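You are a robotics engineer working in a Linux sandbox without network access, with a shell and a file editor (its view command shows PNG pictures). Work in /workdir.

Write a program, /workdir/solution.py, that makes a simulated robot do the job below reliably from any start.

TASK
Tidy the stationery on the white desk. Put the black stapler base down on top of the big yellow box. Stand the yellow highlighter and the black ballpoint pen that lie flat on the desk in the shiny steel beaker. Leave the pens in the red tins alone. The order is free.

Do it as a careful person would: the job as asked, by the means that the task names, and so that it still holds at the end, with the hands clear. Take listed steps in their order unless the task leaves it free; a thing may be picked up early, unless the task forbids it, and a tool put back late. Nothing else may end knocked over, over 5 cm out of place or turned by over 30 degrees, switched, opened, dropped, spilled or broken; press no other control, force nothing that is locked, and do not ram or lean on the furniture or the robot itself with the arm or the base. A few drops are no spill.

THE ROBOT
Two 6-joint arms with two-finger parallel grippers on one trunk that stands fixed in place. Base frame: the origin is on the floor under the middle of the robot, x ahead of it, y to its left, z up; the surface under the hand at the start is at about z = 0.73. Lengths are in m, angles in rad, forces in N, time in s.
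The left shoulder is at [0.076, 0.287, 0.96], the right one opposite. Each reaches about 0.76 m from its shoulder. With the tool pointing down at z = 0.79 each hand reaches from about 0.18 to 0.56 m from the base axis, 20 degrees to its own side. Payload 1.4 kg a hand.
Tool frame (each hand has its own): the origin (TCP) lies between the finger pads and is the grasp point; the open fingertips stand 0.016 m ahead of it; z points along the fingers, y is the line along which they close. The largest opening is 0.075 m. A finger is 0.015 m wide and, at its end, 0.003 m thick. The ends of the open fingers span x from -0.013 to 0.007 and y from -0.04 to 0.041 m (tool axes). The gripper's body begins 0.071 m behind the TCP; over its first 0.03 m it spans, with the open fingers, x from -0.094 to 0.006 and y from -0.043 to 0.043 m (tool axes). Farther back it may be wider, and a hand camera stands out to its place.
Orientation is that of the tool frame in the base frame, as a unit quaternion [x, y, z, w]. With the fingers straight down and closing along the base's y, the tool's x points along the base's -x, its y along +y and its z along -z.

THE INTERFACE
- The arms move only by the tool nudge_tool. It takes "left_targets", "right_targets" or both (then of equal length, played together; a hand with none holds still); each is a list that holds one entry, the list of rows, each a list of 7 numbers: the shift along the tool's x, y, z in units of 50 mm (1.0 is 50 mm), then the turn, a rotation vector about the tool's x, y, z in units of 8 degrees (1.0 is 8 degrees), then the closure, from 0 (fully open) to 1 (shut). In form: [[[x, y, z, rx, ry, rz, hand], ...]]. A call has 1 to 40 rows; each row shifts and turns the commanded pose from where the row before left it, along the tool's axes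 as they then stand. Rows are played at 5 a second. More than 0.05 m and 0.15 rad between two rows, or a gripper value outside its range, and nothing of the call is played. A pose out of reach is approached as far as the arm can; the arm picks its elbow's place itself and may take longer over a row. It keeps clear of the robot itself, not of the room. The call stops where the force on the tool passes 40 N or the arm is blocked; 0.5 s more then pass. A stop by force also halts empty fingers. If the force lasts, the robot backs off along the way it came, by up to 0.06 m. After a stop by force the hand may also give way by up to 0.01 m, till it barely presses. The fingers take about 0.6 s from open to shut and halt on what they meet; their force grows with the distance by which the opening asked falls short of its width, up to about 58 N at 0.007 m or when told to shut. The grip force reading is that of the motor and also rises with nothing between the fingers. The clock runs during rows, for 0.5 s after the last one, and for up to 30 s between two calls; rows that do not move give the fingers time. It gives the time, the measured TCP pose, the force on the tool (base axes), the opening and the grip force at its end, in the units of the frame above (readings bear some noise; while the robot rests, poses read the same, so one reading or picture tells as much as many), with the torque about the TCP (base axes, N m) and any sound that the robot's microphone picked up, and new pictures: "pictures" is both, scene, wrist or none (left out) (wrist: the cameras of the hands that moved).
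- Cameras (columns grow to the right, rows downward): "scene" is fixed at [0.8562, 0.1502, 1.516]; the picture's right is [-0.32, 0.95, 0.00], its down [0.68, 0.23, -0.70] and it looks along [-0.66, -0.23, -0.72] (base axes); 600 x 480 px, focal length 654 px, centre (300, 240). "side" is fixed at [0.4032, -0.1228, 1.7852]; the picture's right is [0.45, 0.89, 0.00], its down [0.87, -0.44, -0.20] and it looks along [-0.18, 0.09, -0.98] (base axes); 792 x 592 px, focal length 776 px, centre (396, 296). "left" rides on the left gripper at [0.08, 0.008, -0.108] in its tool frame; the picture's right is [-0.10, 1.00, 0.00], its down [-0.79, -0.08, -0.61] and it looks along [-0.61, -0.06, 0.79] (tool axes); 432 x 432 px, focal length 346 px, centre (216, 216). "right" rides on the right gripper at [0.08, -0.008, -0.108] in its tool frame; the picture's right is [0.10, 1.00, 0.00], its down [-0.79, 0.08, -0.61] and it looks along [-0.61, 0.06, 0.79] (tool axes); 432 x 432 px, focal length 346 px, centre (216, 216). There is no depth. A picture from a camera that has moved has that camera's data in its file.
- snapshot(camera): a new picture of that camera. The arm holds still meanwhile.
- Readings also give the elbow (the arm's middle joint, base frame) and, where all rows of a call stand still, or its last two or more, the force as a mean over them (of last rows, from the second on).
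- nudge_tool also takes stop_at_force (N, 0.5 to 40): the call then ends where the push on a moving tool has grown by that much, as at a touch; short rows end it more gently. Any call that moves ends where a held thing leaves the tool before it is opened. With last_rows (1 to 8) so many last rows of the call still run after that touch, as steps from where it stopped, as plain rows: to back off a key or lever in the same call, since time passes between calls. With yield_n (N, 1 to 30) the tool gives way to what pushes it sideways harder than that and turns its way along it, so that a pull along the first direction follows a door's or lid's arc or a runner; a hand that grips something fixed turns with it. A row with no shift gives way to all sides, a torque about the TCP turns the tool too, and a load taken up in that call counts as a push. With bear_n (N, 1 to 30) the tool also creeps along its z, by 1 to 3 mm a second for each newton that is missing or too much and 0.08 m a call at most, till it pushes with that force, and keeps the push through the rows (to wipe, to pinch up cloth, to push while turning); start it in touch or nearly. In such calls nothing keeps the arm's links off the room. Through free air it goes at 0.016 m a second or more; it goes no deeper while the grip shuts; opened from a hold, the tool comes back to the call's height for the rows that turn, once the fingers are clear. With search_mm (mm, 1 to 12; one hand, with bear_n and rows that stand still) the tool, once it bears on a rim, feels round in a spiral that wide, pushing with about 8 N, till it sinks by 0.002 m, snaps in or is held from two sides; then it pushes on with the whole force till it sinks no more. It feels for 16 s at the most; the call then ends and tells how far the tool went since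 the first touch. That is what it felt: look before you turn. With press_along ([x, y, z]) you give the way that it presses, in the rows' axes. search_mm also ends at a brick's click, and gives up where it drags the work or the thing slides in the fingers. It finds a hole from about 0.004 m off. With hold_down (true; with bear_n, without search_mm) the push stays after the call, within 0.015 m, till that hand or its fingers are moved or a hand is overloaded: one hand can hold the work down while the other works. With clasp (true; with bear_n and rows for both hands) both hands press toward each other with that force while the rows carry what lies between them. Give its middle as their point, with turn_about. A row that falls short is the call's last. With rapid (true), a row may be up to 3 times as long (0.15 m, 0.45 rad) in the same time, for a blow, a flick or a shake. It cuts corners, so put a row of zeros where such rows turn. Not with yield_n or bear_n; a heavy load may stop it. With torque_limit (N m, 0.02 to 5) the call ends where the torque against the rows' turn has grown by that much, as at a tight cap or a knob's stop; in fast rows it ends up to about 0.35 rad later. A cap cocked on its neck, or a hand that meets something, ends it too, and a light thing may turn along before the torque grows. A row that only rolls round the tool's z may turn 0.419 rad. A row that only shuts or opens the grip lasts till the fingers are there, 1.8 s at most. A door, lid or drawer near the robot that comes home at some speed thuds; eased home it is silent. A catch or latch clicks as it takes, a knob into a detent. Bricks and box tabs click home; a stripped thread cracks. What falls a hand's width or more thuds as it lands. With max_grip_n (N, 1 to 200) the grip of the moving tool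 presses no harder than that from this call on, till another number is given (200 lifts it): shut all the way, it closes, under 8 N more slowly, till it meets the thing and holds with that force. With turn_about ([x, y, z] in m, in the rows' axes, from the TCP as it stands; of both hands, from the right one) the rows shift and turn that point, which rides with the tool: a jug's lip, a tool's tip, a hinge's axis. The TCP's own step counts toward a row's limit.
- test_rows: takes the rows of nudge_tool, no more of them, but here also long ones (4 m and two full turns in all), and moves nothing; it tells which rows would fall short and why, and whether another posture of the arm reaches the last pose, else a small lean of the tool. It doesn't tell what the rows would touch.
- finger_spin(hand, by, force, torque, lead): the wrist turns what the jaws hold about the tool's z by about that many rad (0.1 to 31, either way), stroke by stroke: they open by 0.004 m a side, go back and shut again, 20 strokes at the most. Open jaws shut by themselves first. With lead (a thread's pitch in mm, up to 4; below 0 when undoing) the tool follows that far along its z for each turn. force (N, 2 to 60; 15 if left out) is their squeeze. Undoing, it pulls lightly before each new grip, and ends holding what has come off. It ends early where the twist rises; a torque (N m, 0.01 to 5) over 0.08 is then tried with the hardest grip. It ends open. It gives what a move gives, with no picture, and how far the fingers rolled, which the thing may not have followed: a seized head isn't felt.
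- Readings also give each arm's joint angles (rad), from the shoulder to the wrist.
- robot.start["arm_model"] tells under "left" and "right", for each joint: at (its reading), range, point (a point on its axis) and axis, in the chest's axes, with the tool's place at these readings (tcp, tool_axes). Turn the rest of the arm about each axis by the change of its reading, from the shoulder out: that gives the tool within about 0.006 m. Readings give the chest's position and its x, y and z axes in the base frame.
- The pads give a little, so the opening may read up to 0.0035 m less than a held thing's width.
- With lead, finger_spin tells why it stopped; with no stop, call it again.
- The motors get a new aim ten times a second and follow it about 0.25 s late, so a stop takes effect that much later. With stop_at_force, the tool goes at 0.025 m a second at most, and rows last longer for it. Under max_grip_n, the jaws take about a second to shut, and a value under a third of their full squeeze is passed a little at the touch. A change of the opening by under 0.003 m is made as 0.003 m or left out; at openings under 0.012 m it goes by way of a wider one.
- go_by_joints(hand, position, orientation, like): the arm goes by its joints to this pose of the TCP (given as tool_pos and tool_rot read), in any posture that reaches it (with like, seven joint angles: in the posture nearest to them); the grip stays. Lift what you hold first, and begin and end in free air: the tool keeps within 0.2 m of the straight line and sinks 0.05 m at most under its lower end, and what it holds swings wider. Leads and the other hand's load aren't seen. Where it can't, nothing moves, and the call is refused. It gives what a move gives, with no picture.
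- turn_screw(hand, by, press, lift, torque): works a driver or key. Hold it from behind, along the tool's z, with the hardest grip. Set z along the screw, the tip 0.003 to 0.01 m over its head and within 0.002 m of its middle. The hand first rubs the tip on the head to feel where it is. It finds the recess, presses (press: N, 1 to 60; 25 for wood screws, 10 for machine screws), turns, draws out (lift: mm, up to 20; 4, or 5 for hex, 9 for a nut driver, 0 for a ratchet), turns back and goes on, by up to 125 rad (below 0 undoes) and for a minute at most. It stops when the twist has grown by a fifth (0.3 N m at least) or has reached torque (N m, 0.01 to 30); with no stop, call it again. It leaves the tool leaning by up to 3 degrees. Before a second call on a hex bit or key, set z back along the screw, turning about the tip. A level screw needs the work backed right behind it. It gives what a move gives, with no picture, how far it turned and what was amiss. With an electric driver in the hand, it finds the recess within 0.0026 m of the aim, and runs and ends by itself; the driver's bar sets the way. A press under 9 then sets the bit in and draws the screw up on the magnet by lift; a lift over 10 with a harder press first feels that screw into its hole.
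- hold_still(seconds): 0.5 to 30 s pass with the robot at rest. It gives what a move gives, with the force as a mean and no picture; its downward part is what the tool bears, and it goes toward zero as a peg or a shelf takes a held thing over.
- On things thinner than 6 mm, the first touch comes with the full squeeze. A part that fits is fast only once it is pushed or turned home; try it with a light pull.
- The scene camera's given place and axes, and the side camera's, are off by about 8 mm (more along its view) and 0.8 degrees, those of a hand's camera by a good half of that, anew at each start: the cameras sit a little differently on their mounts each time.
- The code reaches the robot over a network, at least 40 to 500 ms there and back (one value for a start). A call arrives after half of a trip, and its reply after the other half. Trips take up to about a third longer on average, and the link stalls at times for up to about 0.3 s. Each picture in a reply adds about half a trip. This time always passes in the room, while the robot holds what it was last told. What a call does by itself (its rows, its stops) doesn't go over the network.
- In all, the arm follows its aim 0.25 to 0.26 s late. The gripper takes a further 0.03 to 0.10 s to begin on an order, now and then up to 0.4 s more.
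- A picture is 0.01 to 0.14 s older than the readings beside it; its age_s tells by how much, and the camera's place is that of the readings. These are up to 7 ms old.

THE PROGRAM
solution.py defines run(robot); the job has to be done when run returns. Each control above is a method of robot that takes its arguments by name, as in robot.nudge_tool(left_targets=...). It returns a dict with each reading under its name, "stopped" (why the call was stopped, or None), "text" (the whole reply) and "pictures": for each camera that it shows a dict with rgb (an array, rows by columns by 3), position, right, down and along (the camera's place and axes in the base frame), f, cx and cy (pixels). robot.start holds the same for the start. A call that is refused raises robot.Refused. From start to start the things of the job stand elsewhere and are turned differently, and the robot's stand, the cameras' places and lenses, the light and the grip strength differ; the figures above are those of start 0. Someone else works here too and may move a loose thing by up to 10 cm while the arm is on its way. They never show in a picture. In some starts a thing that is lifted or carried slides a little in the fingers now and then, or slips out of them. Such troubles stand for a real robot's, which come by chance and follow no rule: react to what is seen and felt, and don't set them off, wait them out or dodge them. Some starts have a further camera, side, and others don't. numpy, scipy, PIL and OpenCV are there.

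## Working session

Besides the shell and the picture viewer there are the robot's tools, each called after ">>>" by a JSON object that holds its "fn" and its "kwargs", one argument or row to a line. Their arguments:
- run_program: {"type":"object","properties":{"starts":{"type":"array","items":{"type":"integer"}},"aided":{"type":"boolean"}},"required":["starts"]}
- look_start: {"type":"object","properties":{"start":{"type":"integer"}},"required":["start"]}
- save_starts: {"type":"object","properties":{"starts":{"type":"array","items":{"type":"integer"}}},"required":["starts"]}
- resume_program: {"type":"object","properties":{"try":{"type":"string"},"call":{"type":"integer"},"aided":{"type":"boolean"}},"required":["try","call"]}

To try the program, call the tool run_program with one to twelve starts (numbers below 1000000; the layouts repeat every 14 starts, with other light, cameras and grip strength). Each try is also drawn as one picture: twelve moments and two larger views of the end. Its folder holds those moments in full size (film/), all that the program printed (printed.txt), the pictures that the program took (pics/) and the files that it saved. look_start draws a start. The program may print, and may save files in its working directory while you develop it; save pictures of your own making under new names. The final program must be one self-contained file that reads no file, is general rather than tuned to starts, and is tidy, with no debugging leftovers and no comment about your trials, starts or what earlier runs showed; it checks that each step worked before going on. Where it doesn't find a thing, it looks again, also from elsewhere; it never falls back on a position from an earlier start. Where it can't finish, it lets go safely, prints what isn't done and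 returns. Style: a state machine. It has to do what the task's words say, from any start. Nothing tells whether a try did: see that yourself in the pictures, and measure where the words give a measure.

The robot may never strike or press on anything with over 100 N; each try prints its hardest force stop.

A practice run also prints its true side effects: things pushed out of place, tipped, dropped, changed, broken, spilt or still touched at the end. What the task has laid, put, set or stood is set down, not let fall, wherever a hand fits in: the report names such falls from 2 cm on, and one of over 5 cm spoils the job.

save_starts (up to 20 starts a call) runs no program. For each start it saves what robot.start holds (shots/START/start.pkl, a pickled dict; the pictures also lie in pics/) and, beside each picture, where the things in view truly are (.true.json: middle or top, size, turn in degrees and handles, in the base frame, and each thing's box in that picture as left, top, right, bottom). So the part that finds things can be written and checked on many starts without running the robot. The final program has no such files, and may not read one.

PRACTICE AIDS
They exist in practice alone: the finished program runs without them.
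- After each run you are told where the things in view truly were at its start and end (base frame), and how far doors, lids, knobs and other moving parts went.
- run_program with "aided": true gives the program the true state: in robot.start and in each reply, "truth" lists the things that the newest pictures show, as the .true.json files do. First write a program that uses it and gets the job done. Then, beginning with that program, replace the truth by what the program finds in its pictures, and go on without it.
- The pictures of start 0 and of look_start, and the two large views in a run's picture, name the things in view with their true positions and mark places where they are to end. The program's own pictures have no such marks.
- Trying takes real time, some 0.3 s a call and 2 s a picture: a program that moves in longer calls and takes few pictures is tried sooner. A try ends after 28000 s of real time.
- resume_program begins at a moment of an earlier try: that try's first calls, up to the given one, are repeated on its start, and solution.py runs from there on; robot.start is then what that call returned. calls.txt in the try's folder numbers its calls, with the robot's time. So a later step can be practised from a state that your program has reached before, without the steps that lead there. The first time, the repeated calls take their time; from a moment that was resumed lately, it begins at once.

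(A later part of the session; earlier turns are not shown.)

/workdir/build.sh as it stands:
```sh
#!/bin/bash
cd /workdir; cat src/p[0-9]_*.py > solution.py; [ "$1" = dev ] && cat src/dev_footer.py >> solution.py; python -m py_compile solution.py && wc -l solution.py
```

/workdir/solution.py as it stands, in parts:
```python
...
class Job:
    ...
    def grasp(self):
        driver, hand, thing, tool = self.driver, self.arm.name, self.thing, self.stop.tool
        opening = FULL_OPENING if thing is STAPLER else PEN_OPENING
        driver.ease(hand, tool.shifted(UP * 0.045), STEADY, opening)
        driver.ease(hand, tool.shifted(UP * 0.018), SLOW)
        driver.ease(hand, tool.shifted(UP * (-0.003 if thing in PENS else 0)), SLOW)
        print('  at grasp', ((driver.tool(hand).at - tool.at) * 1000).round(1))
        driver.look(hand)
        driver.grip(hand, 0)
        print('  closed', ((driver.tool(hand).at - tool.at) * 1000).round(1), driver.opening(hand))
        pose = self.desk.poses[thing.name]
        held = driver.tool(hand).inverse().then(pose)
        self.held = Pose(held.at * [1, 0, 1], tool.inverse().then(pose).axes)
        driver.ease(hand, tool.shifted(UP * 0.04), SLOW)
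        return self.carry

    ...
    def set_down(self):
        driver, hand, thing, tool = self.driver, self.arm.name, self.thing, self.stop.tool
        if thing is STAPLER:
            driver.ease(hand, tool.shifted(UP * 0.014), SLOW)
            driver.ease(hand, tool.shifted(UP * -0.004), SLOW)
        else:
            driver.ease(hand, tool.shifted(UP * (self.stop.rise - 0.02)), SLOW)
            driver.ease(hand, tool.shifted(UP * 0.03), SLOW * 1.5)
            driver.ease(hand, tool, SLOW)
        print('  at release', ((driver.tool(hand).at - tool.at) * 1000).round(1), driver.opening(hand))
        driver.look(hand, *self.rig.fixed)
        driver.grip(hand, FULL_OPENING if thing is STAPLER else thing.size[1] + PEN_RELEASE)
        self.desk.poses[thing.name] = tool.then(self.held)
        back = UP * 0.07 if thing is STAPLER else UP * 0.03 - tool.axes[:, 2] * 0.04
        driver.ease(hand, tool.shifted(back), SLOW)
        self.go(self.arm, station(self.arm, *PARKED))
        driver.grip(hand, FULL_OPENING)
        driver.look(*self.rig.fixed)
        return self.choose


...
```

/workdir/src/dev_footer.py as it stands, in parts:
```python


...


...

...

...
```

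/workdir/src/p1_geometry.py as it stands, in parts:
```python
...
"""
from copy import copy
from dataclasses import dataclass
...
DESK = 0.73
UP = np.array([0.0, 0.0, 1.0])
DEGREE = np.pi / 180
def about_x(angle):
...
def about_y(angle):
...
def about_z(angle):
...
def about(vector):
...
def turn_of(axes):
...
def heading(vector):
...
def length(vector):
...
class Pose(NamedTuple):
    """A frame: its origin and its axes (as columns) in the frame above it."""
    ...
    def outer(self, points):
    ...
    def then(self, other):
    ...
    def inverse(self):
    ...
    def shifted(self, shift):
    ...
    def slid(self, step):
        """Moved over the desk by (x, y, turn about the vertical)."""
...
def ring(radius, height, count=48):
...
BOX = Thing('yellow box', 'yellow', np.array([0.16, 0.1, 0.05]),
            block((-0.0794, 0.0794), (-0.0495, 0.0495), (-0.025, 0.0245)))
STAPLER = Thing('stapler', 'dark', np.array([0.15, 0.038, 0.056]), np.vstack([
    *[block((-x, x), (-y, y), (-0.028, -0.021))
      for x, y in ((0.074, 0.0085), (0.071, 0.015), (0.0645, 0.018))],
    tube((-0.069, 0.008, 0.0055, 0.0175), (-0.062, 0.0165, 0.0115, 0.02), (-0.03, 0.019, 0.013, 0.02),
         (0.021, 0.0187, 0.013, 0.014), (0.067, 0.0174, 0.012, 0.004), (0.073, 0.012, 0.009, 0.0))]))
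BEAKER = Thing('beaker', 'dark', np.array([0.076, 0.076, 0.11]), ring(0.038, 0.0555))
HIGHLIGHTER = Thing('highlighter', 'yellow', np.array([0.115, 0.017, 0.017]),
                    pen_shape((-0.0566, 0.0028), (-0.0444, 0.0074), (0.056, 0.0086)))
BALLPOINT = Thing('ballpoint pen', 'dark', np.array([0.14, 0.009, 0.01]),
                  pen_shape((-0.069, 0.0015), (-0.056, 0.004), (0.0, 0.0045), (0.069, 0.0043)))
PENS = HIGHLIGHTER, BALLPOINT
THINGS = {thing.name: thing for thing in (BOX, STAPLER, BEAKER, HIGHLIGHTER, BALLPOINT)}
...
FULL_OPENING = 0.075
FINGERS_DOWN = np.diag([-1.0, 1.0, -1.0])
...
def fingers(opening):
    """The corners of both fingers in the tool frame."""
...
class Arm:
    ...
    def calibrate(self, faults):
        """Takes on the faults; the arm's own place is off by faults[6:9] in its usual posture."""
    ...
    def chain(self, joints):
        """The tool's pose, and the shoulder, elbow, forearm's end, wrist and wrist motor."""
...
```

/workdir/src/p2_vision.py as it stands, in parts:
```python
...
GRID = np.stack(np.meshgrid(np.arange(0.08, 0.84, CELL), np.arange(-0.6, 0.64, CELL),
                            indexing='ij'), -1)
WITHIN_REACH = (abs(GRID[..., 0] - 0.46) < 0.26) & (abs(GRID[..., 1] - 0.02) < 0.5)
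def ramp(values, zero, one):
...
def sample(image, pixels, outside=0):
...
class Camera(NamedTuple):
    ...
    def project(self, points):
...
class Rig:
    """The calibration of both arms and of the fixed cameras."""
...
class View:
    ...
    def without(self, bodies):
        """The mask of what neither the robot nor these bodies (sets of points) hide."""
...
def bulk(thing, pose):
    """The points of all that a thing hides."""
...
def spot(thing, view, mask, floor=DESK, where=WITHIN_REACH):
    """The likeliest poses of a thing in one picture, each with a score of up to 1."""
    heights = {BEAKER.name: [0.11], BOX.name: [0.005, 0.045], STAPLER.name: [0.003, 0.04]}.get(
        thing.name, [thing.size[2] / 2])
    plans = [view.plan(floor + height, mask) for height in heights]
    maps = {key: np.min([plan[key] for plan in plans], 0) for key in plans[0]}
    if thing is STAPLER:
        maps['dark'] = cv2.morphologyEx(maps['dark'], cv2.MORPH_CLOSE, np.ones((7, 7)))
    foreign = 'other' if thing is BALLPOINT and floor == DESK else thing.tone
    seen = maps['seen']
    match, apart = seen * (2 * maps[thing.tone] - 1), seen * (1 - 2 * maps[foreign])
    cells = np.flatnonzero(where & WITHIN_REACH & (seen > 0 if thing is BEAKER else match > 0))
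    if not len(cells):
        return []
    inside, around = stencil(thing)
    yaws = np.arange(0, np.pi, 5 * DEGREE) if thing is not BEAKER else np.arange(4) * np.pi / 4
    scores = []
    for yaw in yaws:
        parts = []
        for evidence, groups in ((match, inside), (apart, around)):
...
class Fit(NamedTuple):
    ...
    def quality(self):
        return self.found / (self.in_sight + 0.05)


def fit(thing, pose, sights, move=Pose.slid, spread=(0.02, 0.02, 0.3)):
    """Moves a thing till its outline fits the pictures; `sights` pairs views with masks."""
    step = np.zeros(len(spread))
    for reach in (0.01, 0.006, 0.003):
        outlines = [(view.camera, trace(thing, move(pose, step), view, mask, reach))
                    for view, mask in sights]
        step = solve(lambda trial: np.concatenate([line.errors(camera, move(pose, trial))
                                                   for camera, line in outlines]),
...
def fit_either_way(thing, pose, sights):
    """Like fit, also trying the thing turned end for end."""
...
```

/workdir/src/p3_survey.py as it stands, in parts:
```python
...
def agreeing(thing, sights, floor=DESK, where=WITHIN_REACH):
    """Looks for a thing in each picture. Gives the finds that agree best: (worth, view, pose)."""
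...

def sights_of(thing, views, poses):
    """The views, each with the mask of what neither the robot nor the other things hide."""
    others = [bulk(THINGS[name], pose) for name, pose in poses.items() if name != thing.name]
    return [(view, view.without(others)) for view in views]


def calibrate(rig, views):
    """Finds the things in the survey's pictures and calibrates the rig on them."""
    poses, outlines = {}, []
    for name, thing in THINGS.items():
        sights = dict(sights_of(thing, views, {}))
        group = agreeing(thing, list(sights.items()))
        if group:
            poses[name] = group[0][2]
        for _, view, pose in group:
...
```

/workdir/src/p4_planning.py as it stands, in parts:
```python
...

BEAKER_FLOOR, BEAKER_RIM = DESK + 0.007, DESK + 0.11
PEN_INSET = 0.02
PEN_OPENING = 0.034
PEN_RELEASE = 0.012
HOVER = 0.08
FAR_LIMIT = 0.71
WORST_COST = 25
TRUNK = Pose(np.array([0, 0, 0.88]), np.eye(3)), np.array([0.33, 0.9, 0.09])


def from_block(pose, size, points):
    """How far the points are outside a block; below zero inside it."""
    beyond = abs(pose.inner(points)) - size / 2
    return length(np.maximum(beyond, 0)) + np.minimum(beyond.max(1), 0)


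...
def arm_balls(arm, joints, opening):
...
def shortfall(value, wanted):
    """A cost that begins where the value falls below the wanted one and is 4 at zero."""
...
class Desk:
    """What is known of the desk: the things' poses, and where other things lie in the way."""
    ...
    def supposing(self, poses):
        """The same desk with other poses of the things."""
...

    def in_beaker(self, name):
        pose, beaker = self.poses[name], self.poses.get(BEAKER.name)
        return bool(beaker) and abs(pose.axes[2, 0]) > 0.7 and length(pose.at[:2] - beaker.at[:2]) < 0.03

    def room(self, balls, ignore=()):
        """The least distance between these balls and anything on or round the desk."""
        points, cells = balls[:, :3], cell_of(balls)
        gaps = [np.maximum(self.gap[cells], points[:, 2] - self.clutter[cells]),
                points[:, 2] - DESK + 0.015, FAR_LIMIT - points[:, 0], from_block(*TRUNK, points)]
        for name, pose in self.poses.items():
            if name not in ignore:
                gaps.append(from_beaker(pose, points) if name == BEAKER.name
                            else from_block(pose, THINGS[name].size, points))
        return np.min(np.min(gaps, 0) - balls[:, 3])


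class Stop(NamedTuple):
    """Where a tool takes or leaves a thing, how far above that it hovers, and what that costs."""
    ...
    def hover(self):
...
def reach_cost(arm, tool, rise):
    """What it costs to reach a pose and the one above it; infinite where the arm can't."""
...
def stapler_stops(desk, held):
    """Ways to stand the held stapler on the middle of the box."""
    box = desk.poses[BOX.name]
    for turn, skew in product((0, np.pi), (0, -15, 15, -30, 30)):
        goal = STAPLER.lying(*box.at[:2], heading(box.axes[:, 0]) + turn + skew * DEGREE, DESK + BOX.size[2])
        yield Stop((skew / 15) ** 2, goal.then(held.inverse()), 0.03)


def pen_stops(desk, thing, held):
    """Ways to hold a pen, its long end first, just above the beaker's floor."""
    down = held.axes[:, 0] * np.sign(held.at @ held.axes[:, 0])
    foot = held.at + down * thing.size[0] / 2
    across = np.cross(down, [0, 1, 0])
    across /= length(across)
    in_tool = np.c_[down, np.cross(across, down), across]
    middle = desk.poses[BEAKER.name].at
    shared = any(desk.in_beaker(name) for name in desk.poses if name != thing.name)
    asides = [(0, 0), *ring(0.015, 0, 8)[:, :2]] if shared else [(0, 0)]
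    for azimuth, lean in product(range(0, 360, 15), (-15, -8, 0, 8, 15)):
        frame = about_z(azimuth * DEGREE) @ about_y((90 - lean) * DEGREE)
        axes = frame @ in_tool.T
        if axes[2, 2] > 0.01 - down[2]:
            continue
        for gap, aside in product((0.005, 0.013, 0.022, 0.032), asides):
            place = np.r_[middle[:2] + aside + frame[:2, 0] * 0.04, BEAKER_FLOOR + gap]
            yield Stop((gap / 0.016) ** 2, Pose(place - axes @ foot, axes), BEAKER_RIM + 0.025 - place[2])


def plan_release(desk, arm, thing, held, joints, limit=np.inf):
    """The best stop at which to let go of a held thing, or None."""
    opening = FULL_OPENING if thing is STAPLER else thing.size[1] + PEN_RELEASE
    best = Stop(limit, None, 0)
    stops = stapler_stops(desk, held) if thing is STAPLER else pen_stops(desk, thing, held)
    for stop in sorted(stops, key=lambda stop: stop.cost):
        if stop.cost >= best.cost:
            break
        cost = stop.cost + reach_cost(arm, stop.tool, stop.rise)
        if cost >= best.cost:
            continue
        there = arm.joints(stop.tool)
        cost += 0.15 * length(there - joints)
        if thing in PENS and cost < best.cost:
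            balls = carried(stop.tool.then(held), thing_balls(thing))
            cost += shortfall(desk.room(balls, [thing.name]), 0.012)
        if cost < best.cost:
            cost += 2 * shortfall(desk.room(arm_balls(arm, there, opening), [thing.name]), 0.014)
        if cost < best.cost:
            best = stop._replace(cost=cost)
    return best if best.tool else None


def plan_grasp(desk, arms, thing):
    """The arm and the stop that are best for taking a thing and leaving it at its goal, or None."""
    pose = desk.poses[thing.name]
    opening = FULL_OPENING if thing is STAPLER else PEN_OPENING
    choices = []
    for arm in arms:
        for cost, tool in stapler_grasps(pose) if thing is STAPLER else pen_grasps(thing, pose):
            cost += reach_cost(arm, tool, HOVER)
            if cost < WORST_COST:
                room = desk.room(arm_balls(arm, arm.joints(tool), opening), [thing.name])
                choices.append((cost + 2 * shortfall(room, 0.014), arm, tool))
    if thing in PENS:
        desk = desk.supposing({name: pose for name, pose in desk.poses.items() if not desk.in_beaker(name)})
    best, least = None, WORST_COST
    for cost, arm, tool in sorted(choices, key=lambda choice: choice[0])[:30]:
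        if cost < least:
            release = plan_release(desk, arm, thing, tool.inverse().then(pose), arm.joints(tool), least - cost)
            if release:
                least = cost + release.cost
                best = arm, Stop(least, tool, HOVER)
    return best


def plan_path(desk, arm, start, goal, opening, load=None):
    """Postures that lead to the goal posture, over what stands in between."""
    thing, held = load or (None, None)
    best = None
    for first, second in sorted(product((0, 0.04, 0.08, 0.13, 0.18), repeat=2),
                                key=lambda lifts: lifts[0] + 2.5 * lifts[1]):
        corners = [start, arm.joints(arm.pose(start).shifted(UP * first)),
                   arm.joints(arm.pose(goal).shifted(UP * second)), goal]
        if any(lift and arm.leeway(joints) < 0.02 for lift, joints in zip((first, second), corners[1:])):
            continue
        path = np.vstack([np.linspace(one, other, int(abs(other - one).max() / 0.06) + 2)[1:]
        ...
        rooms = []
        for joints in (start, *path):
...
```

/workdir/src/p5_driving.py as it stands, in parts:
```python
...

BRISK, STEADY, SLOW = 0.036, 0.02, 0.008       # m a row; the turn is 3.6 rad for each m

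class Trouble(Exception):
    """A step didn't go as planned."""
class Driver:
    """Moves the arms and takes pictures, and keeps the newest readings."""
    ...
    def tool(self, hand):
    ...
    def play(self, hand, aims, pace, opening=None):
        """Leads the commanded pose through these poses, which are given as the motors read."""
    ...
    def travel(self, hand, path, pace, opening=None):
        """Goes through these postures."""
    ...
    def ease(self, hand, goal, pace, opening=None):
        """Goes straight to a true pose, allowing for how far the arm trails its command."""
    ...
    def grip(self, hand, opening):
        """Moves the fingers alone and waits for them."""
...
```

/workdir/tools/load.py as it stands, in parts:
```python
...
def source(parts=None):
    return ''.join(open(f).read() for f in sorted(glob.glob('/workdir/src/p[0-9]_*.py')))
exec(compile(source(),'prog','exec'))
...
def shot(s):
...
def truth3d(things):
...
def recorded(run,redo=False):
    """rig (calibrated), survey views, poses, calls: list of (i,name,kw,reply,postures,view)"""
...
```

View /workdir/view/a.png

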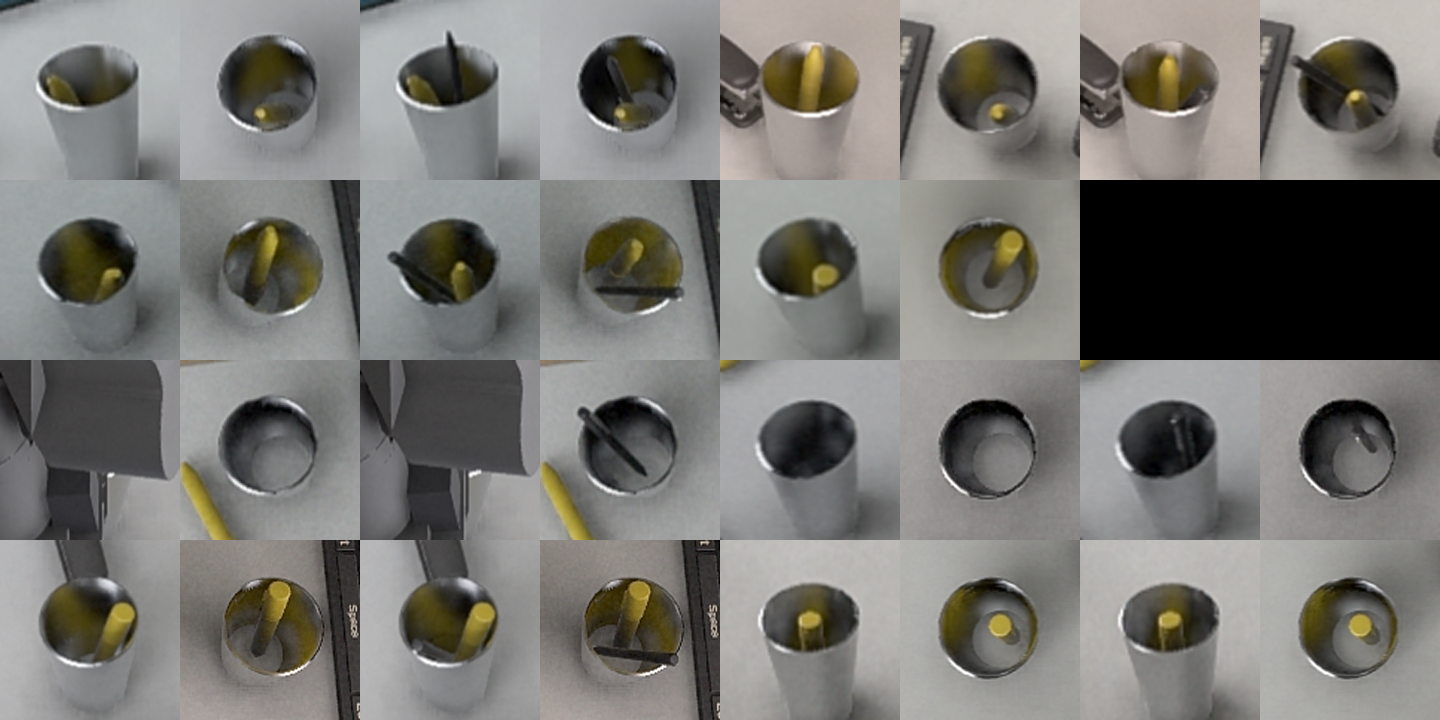

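```bash
cd /workdir && python - <<'EOF'
p='src/p2_vision.py';s=open(p).read()
s=s.replace("""    foreign = 'other' if thing is BALLPOINT and floor == DESK else thing.tone
    seen = maps['seen']
    match, apart = seen * (2 * maps[thing.tone] - 1), seen * (1 - 2 * maps[foreign])
""","""    own = 'other' if thing is BEAKER else thing.tone
    foreign = 'other' if thing is BALLPOINT and floor == DESK else own
    seen = maps['seen']
    match, apart = seen * (2 * maps[own] - 1), seen * (1 - 2 * maps[foreign])
""")
s=s.replace('''        return self.found / (self.in_sight + 0.05)
''','''        return self.found / (self.in_sight + 0.05)

    @property
    def evidence(self):
        return self.found - 0.5 * self.in_sight

    @property
    def sure(self):
        return self.quality > 0.6 and self.in_sight > 0.35
''')
open(p,'w').write(s)
p='src/p1_geometry.py';s=open(p).read()
s=s.replace("PENS = HIGHLIGHTER","BOX_TOP = DESK + BOX.size[2]\nBEAKER_FLOOR, BEAKER_RIM = DESK + 0.005, DESK + BEAKER.size[2]\nPENS = HIGHLIGHTER")
open(p,'w').write(s)
p='src/p4_planning.py';s=open(p).read()
s=s.replace("BEAKER_FLOOR, BEAKER_RIM = DESK + 0.007, DESK + 0.11\n","")
s=s.replace("DESK + BOX.size[2])","BOX_TOP)")
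open(p,'w').write(s)
EOF
cat > src/p3b_finding.py <<'EOF'


# ---------------------------------------------------------------------------- finding again

def over(box):
    """The cells of the grid that lie over the box."""
    return np.all(abs((GRID - box.at[:2]) @ box.axes[:2, :2]) < BOX.size[:2] / 2, -1)


def on_side(pose, side):
    """The stapler rolled over onto one of its sides."""
    return Pose(pose.at - UP * (STAPLER.size[2] - STAPLER.size[1]) / 2, pose.axes @ about_x(side * np.pi / 2))


def refit(thing, pose, views, poses):
    """Fits a thing near the pose where it is expected."""
    return fit(thing, pose, sights_of(thing, views, poses, below=pose.at[2]))


def locate(thing, views, poses):
    """The best fit for a thing that lies on the desk or on the box; None without any."""
    results = [refit(thing, poses[thing.name], views, poses)] if thing.name in poses else []
    floors = [(DESK, WITHIN_REACH)]
    if thing in (STAPLER, BALLPOINT) and BOX.name in poses:
        floors.append((BOX_TOP, over(poses[BOX.name])))
    for floor, where in floors:
        sights = sights_of(thing, views, poses, below=floor)
        for _, _, pose in agreeing(thing, sights, floor, where)[:2]:
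            guesses = [pose, on_side(pose, 1), on_side(pose, -1)] if thing is STAPLER else [pose]
            results += [fit_either_way(thing, guess, sights) for guess in guesses]
    return max(results, key=lambda result: result.evidence, default=None)


def find_standing(pen, beaker, views):
    """How clearly the views show a pen standing in the beaker (0 to 1), and its pose."""
    mouths = np.vstack([ring(radius, BEAKER_RIM, count) for radius, count in
                        ((0, 1), (0.007, 8), (0.014, 16), (0.02, 24), (0.026, 36), (0.031, 48))])
    feet = np.vstack([ring(0, BEAKER_FLOOR, 1), ring(0.011, BEAKER_FLOOR, 6), ring(0.021, BEAKER_FLOOR, 12)])
    mouths, feet = (np.array(points) + beaker.at * [1, 1, 0] for points in zip(*product(mouths, feet)))
    ways = (mouths - feet) / length(mouths - feet)[:, None]
    marks = pen.size[0] - np.linspace(0.005, 0.045 if pen is HIGHLIGHTER else 0.028, 8)
    points = feet[:, None] + ways[:, None] * marks[:, None]
    scores = []
    for view in views:
        eye = view.camera.frame.at
        across = np.cross(ways, points[:, 0] - eye)
        across = (across / length(across)[:, None] * (pen.size[1] / 2 + 0.004))[:, None]
        middle, *sides = (view.camera.project(points + side * across) for side in (0, 1, -1))
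        tone = view.tones[pen.tone]
        ridge = sample(tone, middle) - np.max([sample(tone, pixels) for pixels in sides], 0)
        ridge /= np.mean([sample(view.grey, pixels) for pixels in sides], 0) + 30
        crossing = points + (eye - points) * (BEAKER_RIM - points[..., 2:]) / (eye[2] - points[..., 2:])
        in_sight = (points[..., 2] > BEAKER_RIM) | (length(crossing[..., :2] - beaker.at[:2]) < 0.035)
        scores.append(np.mean(in_sight * sample(view.clear, middle) * ramp(ridge, 0.03, 0.3), 1))
    best = np.sum(scores, 0).argmax()
    way = ways[best]
    axes = about_z(heading(way)) @ about_y(-np.arcsin(way[2]))
    return np.max(scores, 0)[best], Pose(feet[best] + way * pen.size[0] / 2, axes)


def fit_held(thing, tool, held, views):
    """Where a held thing sits in the tool frame, now that it may have slid between the fingers."""
    def slide(pose, step):
        moved = Pose(np.array([step[0], 0, step[1]]), about_y(step[2]))
        return tool.then(moved).then(tool.inverse()).then(pose)

    sights = [(view, view.clear) for view in views]
    same = fit(thing, tool.then(held), sights, slide, (0.004, 0.004, 0.05))
    steps = product((-0.012, 0, 0.012), (0, 0.01), (-0.3, -0.15, 0, 0.15, 0.3))
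    best = max((fit(thing, slide(tool.then(held), step), sights, slide, (0.01, 0.01, 0.1)) for step in steps),
               key=lambda result: result.evidence)
    print('  held', [(tool.inverse().then(r.pose).at.round(3), round(r.in_sight, 2), round(r.quality, 2)) for r in (same, best)], held.at.round(3))
    if best.sure and best.evidence > same.evidence + 0.12:
        return tool.inverse().then(best.pose)
    return tool.inverse().then(same.pose) if same.sure else held
EOF
python - <<'EOF'
p='/workdir/src/p3_survey.py';s=open(p).read()
old=s[s.index("def sights_of("):s.index("def calibrate(rig, views):")]
new='''def sights_of(thing, views, poses, below=DESK):
    """The views, each masked where the robot or other things, but those below, may hide this one."""
    others = [bulk(THINGS[name], pose) for name, pose in poses.items()
              if name != thing.name and not (name == BOX.name and below >= BOX_TOP)]
    return [(view, view.without(others)) for view in views]


'''
s=s.replace(old,new);open(p,'w').write(s)
EOF
mv src/p3_survey.py src/p3a_survey.py; sed -i "s#src/p\[0-9\]_\*.py#src/p[0-9]*_*.py#" build.sh tools/load.py
cat > tools/t_stand.py <<'EOF'
from load import *
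for run in sys.argv[1:]:
    st,rig,P,C,view,k=recorded(run);T0=truth3d(st['truth']);off=np.mean([(P[n].at-T0[n][0])*[1,1,0] for n in T0],0)
    F=[c for c in C if c.cam in rig.fixed and abs(c.rd['left_tool_pos'][1]-0.36)<0.01 and abs(c.rd['right_tool_pos'][1]+0.36)<0.01]
    for a,b in zip(F[:6:2],F[1:6:2]):
        V=[view(a),view(b)];T={**truth3d(a.r['truth']),**truth3d(b.r['truth'])};o=[]
        for pen in PENS:
            sc,p=find_standing(pen,P['beaker'],V);c=T.get(pen.name,[np.zeros(3)])[0]
            o.append(f"{pen.name[:4]} {sc:.2f} "+(f"IN err {((p.at-off-c)*1000).round()}" if c[2]>0.77 else 'out'))
        f=locate(BEAKER,V,{});o.append(f'beaker {f and ((f.pose.at-P["beaker"].at)*1000).round()} {f and round(f.quality,2)}')
        print(run,a.i,*o)
EOF
cd tools; python t_stand.py 007_start4 008_start{7,8,9,10,11,12,13}
```

```text
  locate beaker (array([ 0.415, -0.129,  0.785]), np.float64(2.0), np.float64(0.83))Traceback (most recent call last):
  File "/workdir/tools/t_stand.py", line 10, in <module>
    f=locate(BEAKER,V,{});o.append(f'beaker {f and ((f.pose.at-P["beaker"].at)*1000).round()} {f and round(f.quality,2)}')
                                                     ^^^^^^
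AttributeError: 'Pose' object has no attribute 'pose'
```

```bash
cd /workdir && python - <<'EOF'
p='src/p4_planning.py';s=open(p).read()
old=s[s.index("    def in_beaker(self, name):"):s.index("    def room(self")]
new='''    def done(self, thing):
        """Whether a pen stands in the beaker, or the stapler on its base on the box."""
        pose, goal = self.poses.get(thing.name), self.poses.get(goal_of(thing).name)
        if pose is None or goal is None:
            return False
        if thing in PENS:
            return abs(pose.axes[2, 0]) > 0.7 and length(pose.at[:2] - goal.at[:2]) < 0.03
        return pose.axes[2, 2] > 0.9 and pose.at[2] > BOX_TOP and length(pose.at[:2] - goal.at[:2]) < 0.025

'''
s=s.replace(old,new)
s=s.replace("shared = any(desk.in_beaker(name) for name in desk.poses if name != thing.name)","shared = any(desk.done(pen) for pen in PENS if pen is not thing)")
s=s.replace("asides = [(0, 0), *ring(0.015, 0, 8)[:, :2]] if shared else [(0, 0)]","asides = [(0, 0), *ring(0.014 if shared else 0.006, 0, 8 if shared else 4)[:, :2]]")
s=s.replace("""    if thing in PENS:
        desk = desk.supposing({name: pose for name, pose in desk.poses.items() if not desk.in_beaker(name)})
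""","")
old=s[s.index("    best, least = None, WORST_COST"):s.index("def plan_path(")]
new='''    best, least, tried = None, WORST_COST, []
    for cost, arm, tool in sorted(choices, key=lambda choice: choice[0]):
        held = tool.inverse().then(pose)
        if cost >= least or any(arm is other and np.allclose(held.axes[:, 0], way, atol=0.01)
                                and length(held.at - at) < 0.008 for other, at, way in tried):
            continue
        tried.append((arm, held.at, held.axes[:, 0]))
        release = plan_release(desk, arm, thing, held, arm.joints(tool), least - cost)
        if release:
            least = cost + release.cost
            best = arm, Stop(least, tool, HOVER)
    return best


def plan_vantage(desk, arm, point):
    """A tool pose from which the hand's camera looks at a point slantwise from above, or None."""
    choices = []
    for yaw, tilt in product(range(-120, 61, 15), (-10, -20, -30)):
        axes = about_z(arm.side * yaw * DEGREE) @ about_y(tilt * DEGREE) @ FINGERS_DOWN
        tool = Pose(point - axes @ WELL_SEEN, axes)
        cost = reach_cost(arm, tool, 0) + ((yaw + 90) / 45) ** 2 + ((tilt + 20) / 20) ** 2
        if cost < WORST_COST and desk.room(arm_balls(arm, arm.joints(tool), FULL_OPENING)) > 0.03:
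            choices.append((cost, tool))
    return min(choices, key=lambda choice: choice[0], default=(0, None))[1]


'''
s=s.replace(old,new)
s=s.replace("WORST_COST = 25\n","WORST_COST = 25\nWELL_SEEN = np.array([-0.045, 0, 0.14])\n")
s=s.replace("def from_block(","""def goal_of(thing):
    return BOX if thing is STAPLER else BEAKER


def from_block(""",1)
s=s.replace("PEN_INSET = 0.02\n","PEN_INSET = 0.017\n")
s=s.replace("cost += 2 * shortfall(desk.room(arm_balls(arm, there, opening), [thing.name]), 0.014)","cost += 2 * shortfall(desk.room(arm_balls(arm, there, opening), [thing.name]), 0.012)")
s=s.replace("product((0.005, 0.013, 0.022, 0.032), asides)","product((0.006, 0.012, 0.018, 0.026, 0.036), asides)")
open(p,'w').write(s)
p='src/p3b_finding.py';s=open(p).read()
s=s.replace("steps = product((-0.012, 0, 0.012), (0, 0.01), (-0.3, -0.15, 0, 0.15, 0.3))","steps = product((-0.015, 0, 0.015), (0.003,), np.arange(-1.2, 1.21, 0.15))")
s+='''

def compare(thing, before, now):
    """The new pose, if need be turned end for end like the old one, and how far the ends moved."""
    if thing is BEAKER:
        now = Pose(now.at, before.axes)
    elif now.axes[:, 0] @ before.axes[:, 0] < 0:
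        now = now.slid([0, 0, np.pi])
    ends = np.outer([-0.5, 0.5], [thing.size[0], 0, 0])
    return now, length(now.outer(ends) - before.outer(ends)).max()
'''
open(p,'w').write(s)
p='src/p1_geometry.py';s=open(p).read()
s=s.replace("from copy import copy","from collections import Counter\nfrom copy import copy")
open(p,'w').write(s)
EOF
cat > src/p6_job.py <<'EOF'


# ---------------------------------------------------------------------------- the job

# Poses of the left tool (x, y, z, yaw and tilt in degrees); the right one mirrors them.
PARKED = (0.21, 0.49, 0.99, 35, -5)
TOUR = [(0.46, 0.26, 0.97, 0, -8), (0.42, 0.26, 0.97, -75, 0), (0.42, 0.14, 0.94, -90, 15),
        (0.3, 0.12, 0.93, -15, -25), (0.4, 0.06, 0.96, 45, -5), (0.3, 0.06, 0.98, -10, 0),
        (0.28, 0.2, 0.99, 0, 0)]
ORDER = HIGHLIGHTER, BALLPOINT, STAPLER
MOST_GRASPS, MOST_SEARCHES, MOST_CORRECTIONS = 6, 2, 5


def station(arm, x, y, z, yaw, tilt):
    return Pose(np.array([x, y * arm.side, z]),
                about_z(yaw * DEGREE * arm.side) @ about_y(tilt * DEGREE) @ FINGERS_DOWN)


class Job:
    """The state machine: each state is a method that returns the next state."""

    def __init__(self, robot):
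        self.driver = Driver(robot)
        self.rig = self.driver.rig
        self.desk = None
        self.views = []                          # taken since the last change on the desk
        self.grasps, self.searches = Counter(), Counter()
        self.corrections = 0
        self.thing = self.arm = self.stop = None
        self.source = self.held = None           # the held thing's pose on the desk and in the tool

    # -- moving

    def go(self, arm, goal, opening=None):
        """Takes a hand, and what it holds, to a pose, clear of what is on the desk."""
        joints = arm.joints(goal)
        if joints is None:
            raise Trouble(f'the {arm.name} hand cannot reach its goal')
        load = (self.thing, self.held) if self.held and arm is self.arm else None
        path = plan_path(self.desk, arm, self.driver.joints(arm.name), joints, self.driver.opening(arm.name), load)
        self.driver.travel(arm.name, path, STEADY if load else BRISK, opening)

    def rise(self, height):
        """Lifts the working hand straight up, as far as it can go."""
        tool = self.driver.tool(self.arm.name)
        for part in (1, 0.7, 0.4):
            if self.arm.leeway(self.arm.joints(tool.shifted(UP * height * part))) > 0:
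                return self.driver.ease(self.arm.name, tool.shifted(UP * height * part), GENTLE)

    def park(self, arm):
        if length(self.driver.tool(arm.name).at - station(arm, *PARKED).at) > 0.03:
            self.go(arm, station(arm, *PARKED), FULL_OPENING)

    def tour(self, arm):
        """The hand's views of its side of the desk."""
        views = []
        for pose in TOUR:
            with suppress(Trouble):
                self.driver.play(arm.name, [station(arm, *pose)], BRISK, FULL_OPENING)
            views += self.driver.look(arm.name)
        with suppress(Trouble):
            self.driver.play(arm.name, [station(arm, *PARKED)], BRISK)
        return views

    def look_closely(self, arm, goal):
        """Adds the hand's view of the top of the box or the beaker."""
        if goal.name in self.desk.poses:
            tool = plan_vantage(self.desk, arm, self.desk.poses[goal.name].at + UP * (goal.size[2] / 2 + 0.015))
            if tool:
                self.go(arm, tool, FULL_OPENING)
                self.views += self.driver.look(arm.name)

    # -- checking

    def look(self):
        return self.driver.look(self.arm.name, *self.rig.fixed)

    def movement(self, thing, views):
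        """Notes where a thing is now and gives how far it moved; None if it is no longer there."""
        result = locate(thing, views, self.desk.poses)
        print('  movement', thing.name, result.pose.at.round(3), round(result.in_sight, 2), round(result.quality, 2))
        if not result.sure:
            return 0 if result.in_sight < 0.6 or result.quality > 0.5 else None
        self.desk.poses[thing.name], way = compare(thing, self.desk.poses[thing.name], result.pose)
        return way

    def take_stock(self, views):
        """Notes where all the things are, and forgets those that are no longer where they were."""
        poses = self.desk.poses
        for name, thing in THINGS.items():
            standing = thing in PENS and self.desk.done(thing)
            result = locate(thing, views, {key: pose for key, pose in poses.items() if not (standing and key == name)})
            print('  stock', name, result and (result.pose.at.round(3), round(result.in_sight, 2), round(result.quality, 2)))
            if result and result.sure:
                poses[name] = result.pose
            elif thing in PENS and self.grasps[thing] and BEAKER.name in poses:
                clarity, pose = find_standing(thing, poses[BEAKER.name], views)
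                print('  standing', name, round(clarity, 2), pose.at.round(3))
                if clarity > 0.55:
                    poses[name] = pose
                elif not standing:
                    poses.pop(name, None)
            elif result and result.in_sight > 0.6 and result.quality < 0.5:
                poses.pop(name, None)

    def holding(self):
        return self.thing.size[1] * 0.55 < self.driver.opening(self.arm.name) < self.thing.size[1] * 1.2 + 0.002

    def check_grip(self):
        if not self.holding():
            raise Trouble(f'the {self.thing.name} is not in the hand')

    def correct(self, state):
        """Goes back to an earlier state, but not for ever."""
        self.corrections += 1
        if self.corrections > MOST_CORRECTIONS:
            raise Trouble(f'the hand does not get in line for the {self.thing.name}')
        return state

    # -- states

    def survey(self):
        """Looks at the desk from many sides, and calibrates the arms and cameras on it."""
        for hand, arm in self.rig.arms.items():
            with suppress(Trouble):
                self.driver.play(hand, [station(arm, *PARKED)], BRISK)
        views = self.driver.look(*self.rig.fixed)
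        for arm in self.rig.arms.values():
            views += self.tour(arm)
        self.desk = Desk(calibrate(self.rig, views), views)
        return self.inspect

    def inspect(self):
        """With both hands out of the way, sees how things stand."""
        for arm in self.rig.arms.values():
            self.park(arm)
        views, self.views = self.views + self.driver.look(*self.rig.fixed), []
        self.take_stock(views)
        return self.choose

    def choose(self):
        """Picks the next thing, the hand for it and the grasp."""
        desk, arms = self.desk, self.rig.arms.values()
        for thing in ORDER:
            if desk.done(thing) or self.grasps[thing] >= MOST_GRASPS:
                continue
            if thing.name not in desk.poses or goal_of(thing).name not in desk.poses:
                if self.searches[thing] >= MOST_SEARCHES:
                    continue
                self.thing = thing
                return self.search
            plan = plan_grasp(desk, arms, thing)
            print('  plan', thing.name, plan and (plan[0].name, round(plan[1].cost, 1)))
            if plan:
                self.thing, (self.arm, self.stop) = thing, plan
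                self.grasps[thing] += 1
                self.corrections = 0
                return self.approach
        return self.finish

    def search(self):
        """Looks for what is missing with the hands' cameras."""
        self.searches[self.thing] += 1
        for arm in self.rig.arms.values():
            if self.grasps[self.thing]:
                self.look_closely(arm, goal_of(self.thing))
                self.park(arm)
            self.views += self.tour(arm)
        return self.inspect

    def approach(self):
        self.go(self.arm, self.stop.hover, FULL_OPENING)
        return self.descend

    def descend(self):
        """Goes down round the thing in stages, and before each next one sees that it's still there."""
        driver, hand, thing = self.driver, self.arm.name, self.thing
        grasp = self.desk.poses[thing.name].inverse().then(self.stop.tool)
        opening = FULL_OPENING if thing is STAPLER else PEN_OPENING
        for heights, leeway in (((), 0.015), ((0.05,), 0.008), ((0.018, 0 if thing is STAPLER else -0.003), 0.008)):
            tool = self.desk.poses[thing.name].then(grasp)
            for height in heights:
                driver.ease(hand, tool.shifted(UP * height), GENTLE if height > 0.02 else SLOW, opening)
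            way = self.movement(thing, self.look())
            if way is None:
                raise Trouble(f'the {thing.name} is no longer there')
            if way > leeway:
                self.rise(max(0.01, self.stop.hover.at[2] - driver.tool(hand).at[2]))
                return self.correct(self.aim_anew)
        print('  at grasp', ((driver.tool(hand).at - tool.at) * 1000).round(1))
        return self.take

    def aim_anew(self):
        """Plans the grasp again for a thing that has been moved."""
        plan = plan_grasp(self.desk, [self.arm], self.thing)
        if self.movement(self.thing, self.look()) != 0 and plan:
            plan = plan_grasp(self.desk, [self.arm], self.thing)
        if not plan:
            return self.inspect
        self.stop = plan[1]
        return self.approach

    def take(self):
        driver, hand = self.driver, self.arm.name
        driver.grip(hand, 0)
        print('  closed', driver.opening(hand))
        self.check_grip()
        self.source = self.desk.poses[self.thing.name]
        self.held = pinched(driver.tool(hand).inverse().then(self.source))
        self.rise(0.04)
        self.check_grip()
        return self.carry

    def carry(self):
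        """Brings the thing over its goal, and there looks at both of them again."""
        driver, hand, thing = self.driver, self.arm.name, self.thing
        self.stop = plan_release(self.desk, self.arm, thing, self.held, driver.joints(hand), WORST_COST)
        if not self.stop:
            raise Trouble(f'there is no way to put down the {thing.name}')
        self.go(self.arm, self.stop.hover)
        self.check_grip()
        views, tool = self.look(), driver.tool(hand)
        self.held = fit_held(thing, tool, self.held, views)
        self.desk.poses[thing.name] = tool.then(self.held)
        self.movement(goal_of(thing), views)
        self.stop = plan_release(self.desk, self.arm, thing, self.held, driver.joints(hand), WORST_COST)
        if (not self.stop or length(self.stop.hover.at - tool.at) > 0.03
                or length(turn_of(tool.axes.T @ self.stop.tool.axes)) > 0.3):
            return self.correct(self.carry)
        print('  release cost', round(self.stop.cost, 1), round(self.stop.rise, 3))
        return self.lower

    def lower(self):
        driver, hand, thing, stop = self.driver, self.arm.name, self.thing, self.stop
        for height in (0.014, -0.004) if thing is STAPLER else (stop.rise - 0.008, stop.rise - 0.04, 0.015, 0):
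            driver.ease(hand, stop.tool.shifted(UP * height), SLOW)
            self.check_grip()
        print('  at release', ((driver.tool(hand).at - stop.tool.at) * 1000).round(1))
        self.desk.poses[thing.name] = driver.tool(hand).then(self.held)
        if (self.movement(goal_of(thing), self.look()) or 0) > 0.015:
            self.rise(stop.rise)
            return self.correct(self.carry)
        return self.release

    def release(self):
        """Lets go, draws back, and takes a look at the result."""
        thing = self.thing
        self.held = None
        self.driver.grip(self.arm.name, FULL_OPENING if thing is STAPLER else thing.size[1] + PEN_RELEASE)
        self.rise(max(self.stop.rise, 0.07))
        self.look_closely(self.arm, goal_of(thing))
        self.park(self.arm)
        del self.desk.poses[thing.name]
        return self.inspect

    def put_back(self):
        """Lays the held thing down where it was taken from."""
        hand, tool = self.arm.name, self.source.then(self.held.inverse())
        self.go(self.arm, tool.shifted(UP * 0.04))
        for height in (0.012, -0.002):
            self.driver.ease(hand, tool.shifted(UP * height), SLOW)
        self.desk.poses[self.thing.name], self.held = self.source, None
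        return self.recover

    def recover(self):
        """After trouble, gets the working hand free and out of the way."""
        self.views = []
        if self.held and self.holding():
            self.rise(0.05 if self.thing is STAPLER else 0.1)
            return self.put_back
        if self.held:
            self.held = None
            self.desk.poses.pop(self.thing.name, None)
        if self.arm:
            self.driver.grip(self.arm.name, max(self.driver.opening(self.arm.name), self.thing.size[1]) + 0.015)
            self.rise(np.clip(0.92 - self.driver.tool(self.arm.name).at[2], 0.01, 0.1))
        return self.inspect

    def finish(self):
        for thing in ORDER:
            if not self.desk.done(thing):
                print(f'Not done: the {thing.name} is not seen {"on" if thing is STAPLER else "in"} the {goal_of(thing).name}.')


def run(robot):
    job = Job(robot)
    state, troubles = job.survey, 0
    while state:
        print(state.__name__)
        try:
            state = state()
        except Trouble as trouble:
            print(f'Trouble: {trouble}.')
            troubles += 1
            state = job.recover if troubles < 15 else job.finish
EOF
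python - <<'EOF'
p='/workdir/src/p5_driving.py';s=open(p).read()
s=s.replace("BRISK, STEADY, SLOW = 0.036, 0.02, 0.008       # m a row; the turn is 3.6 rad for each m","BRISK, STEADY, GENTLE, SLOW = 0.036, 0.02, 0.013, 0.008     # m a row, or 3.6 times that in rad")
open(p,'w').write(s)
p='/workdir/src/p1_geometry.py';s=open(p).read()
s=s.replace("from copy import copy","from contextlib import suppress\nfrom copy import copy")
open(p,'w').write(s)
p='/workdir/src/p3b_finding.py';s=open(p).read()
s=s.replace("def fit_held(",'''def pinched(held):
    """A thing's pose in the tool frame once the closing fingers have lined it up between them."""
    along = held.axes[:, 0] * [1, 0, 1] / length(held.axes[:, 0] * [1, 0, 1])
    across = np.cross(held.axes[:, 0], along)
    return Pose(held.at * [1, 0, 1], about(across) @ held.axes)


def fit_held(''')
open(p,'w').write(s)
p='/workdir/src/p2_vision.py';s=open(p).read()
s=s.replace("self.quality > 0.6 and","self.quality > 0.68 and")
open(p,'w').write(s)
EOF
./build.sh dev; cd tools; python t_stand.py 007_start4 008_start{7,8,9,10,11,12,13}; python - <<'EOF'
from load import *
st,T=shot(0);rig=Rig(st)
for a in rig.arms.values():
    j=a.joints(station(a,*PARKED));print(j,a.leeway(j),a.chain(j)[1])
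EOF
```

```text
1399 solution.py
007_start4 2 high 0.01 out ball 0.91 out beaker [-1. -0.  0.] 0.83
007_start4 61 high 1.00 IN err [ -2. -16.  -3.] ball 0.91 out beaker [-2.  0.  0.] 0.89
007_start4 91 high 1.00 IN err [ -2. -16.  -3.] ball 0.89 IN err [15. 33. -1.] beaker [-2.  0.  0.] 0.91
008_start7 2 high 0.02 out ball 0.85 out beaker [-1.  0.  0.] 0.86
008_start7 61 high 1.00 IN err [ 5. -1. -1.] ball 1.00 out beaker [-1.  0.  0.] 0.91
008_start7 90 high 1.00 IN err [ 7. -8.  1.] ball 0.99 IN err [-28.  14.   2.] beaker [-1.  1.  0.] 0.91
008_start8 2 high 0.03 out ball 0.87 out beaker [-0. -0.  0.] 0.9
008_start8 61 high 1.00 IN err [-4. -6. -3.] ball 0.71 out beaker [-0.  0.  0.] 0.93
008_start8 118 high 1.00 IN err [ 1. -8.  1.] ball 0.91 IN err [ 6.  8. -2.] beaker [-0.  1.  0.] 0.93
008_start9 2 high 0.00 out ball 0.93 out beaker [-1. -0.  0.] 0.93
008_start9 61 high 0.97 IN err [  2. -11.  -3.] ball 1.00 out beaker [-1. -0.  0.] 0.94
008_start10 2 high 0.03 out ball 0.92 out beaker [-1. -0.  0.] 0.87
008_start10 61 high 0.02 out ball 0.87 out beaker [-2.  0.  0.] 0.89
008_start10 90 high 0.08 out ball 1.00 IN err [15. 13.  4.] beaker [-2.  1.  0.] 0.9
008_start11 2 high 0.03 out ball 1.00 out beaker [-1.  0.  0.] 0.85
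008_start11 61 high 0.03 out ball 1.00 out beaker [-1. -0.  0.] 0.88
008_start11 90 high 0.02 out ball 1.00 IN err [ 4. 16.  0.] beaker [-1.  0.  0.] 0.89
008_start12 2 high 0.02 out ball 0.74 out beaker [-1. -1.  0.] 0.74
008_start12 61 high 1.00 IN err [-0. -3. -1.] ball 0.69 out beaker [-1. -0.  0.] 0.75
008_start12 90 high 1.00 IN err [ 4. -3. -1.] ball 0.97 IN err [1. 3. 1.] beaker [-1. -0.  0.] 0.76
008_start13 2 high 0.02 out ball 0.99 out beaker [-1.  0.  0.] 0.86
008_start13 62 high 0.96 IN err [ 7. -4.  1.] ball 0.90 out beaker [-1.  0.  0.] 0.86
008_start13 92 high 0.97 IN err [ 7. -4.  1.] ball 0.88 out beaker [-1.  0.  0.] 0.86
[-0.872 -0.03   1.804  1.283  1.548 -0.26 ] 0.25244092741856394 [[0.073 0.315 0.96 ]
 [0.068 0.309 1.224]
 [0.23  0.502 1.233]
 [0.234 0.507 1.16 ]
 [0.276 0.556 1.165]]
[-0.872 -0.031  1.804  1.283  1.548 -0.26 ] 0.2524333149816649 [[ 0.073 -0.315  0.96 ]
 [ 0.068 -0.309  1.224]
 [ 0.23  -0.502  1.233]
 [ 0.234 -0.507  1.16 ]
 [ 0.276 -0.556  1.165]]
```

```bash
cd /workdir && ls && ls src tools runs && wc -l src/* && cat build.sh && cat src/p1_geometry.py
```

```text
__pycache__
build.sh
pics
runs
shots
solution.py
src
start0
tools
view
runs:
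002_start0
003_start4
003_start6
003_start9
005_start2
006_start0
006_start1
006_start2
006_start3
006_start4
006_start5
006_start6
007_start4
008_start10
008_start11
008_start12
008_start13
008_start7
008_start8
008_start9

src:
__pycache__
dev_footer.py
geo.py
p1_geometry.py
p2_vision.py
p3a_survey.py
p3b_finding.py
p4_planning.py
p5_driving.py
p6_job.py

tools:
calib.py
crops.py
fitarm.py
fitarm2.py
fitshape.py
grip.py
inhand.py
kin0.py
load.py
logm.py
mont.py
pnp.py
recm.py
summ.py
t_beak.py
t_cal.py
t_maps.py
t_over.py
t_plan.py
t_poses.py
t_spot.py
t_stand.py
t_tips.py
timeline.py
      0 src/__pycache__
     31 src/dev_footer.py
     50 src/geo.py
    246 src/p1_geometry.py
    269 src/p2_vision.py
    108 src/p3a_survey.py
     92 src/p3b_finding.py
    278 src/p4_planning.py
     80 src/p5_driving.py
    295 src/p6_job.py
   1449 totalwc: src/__pycache__: Is a directory
```

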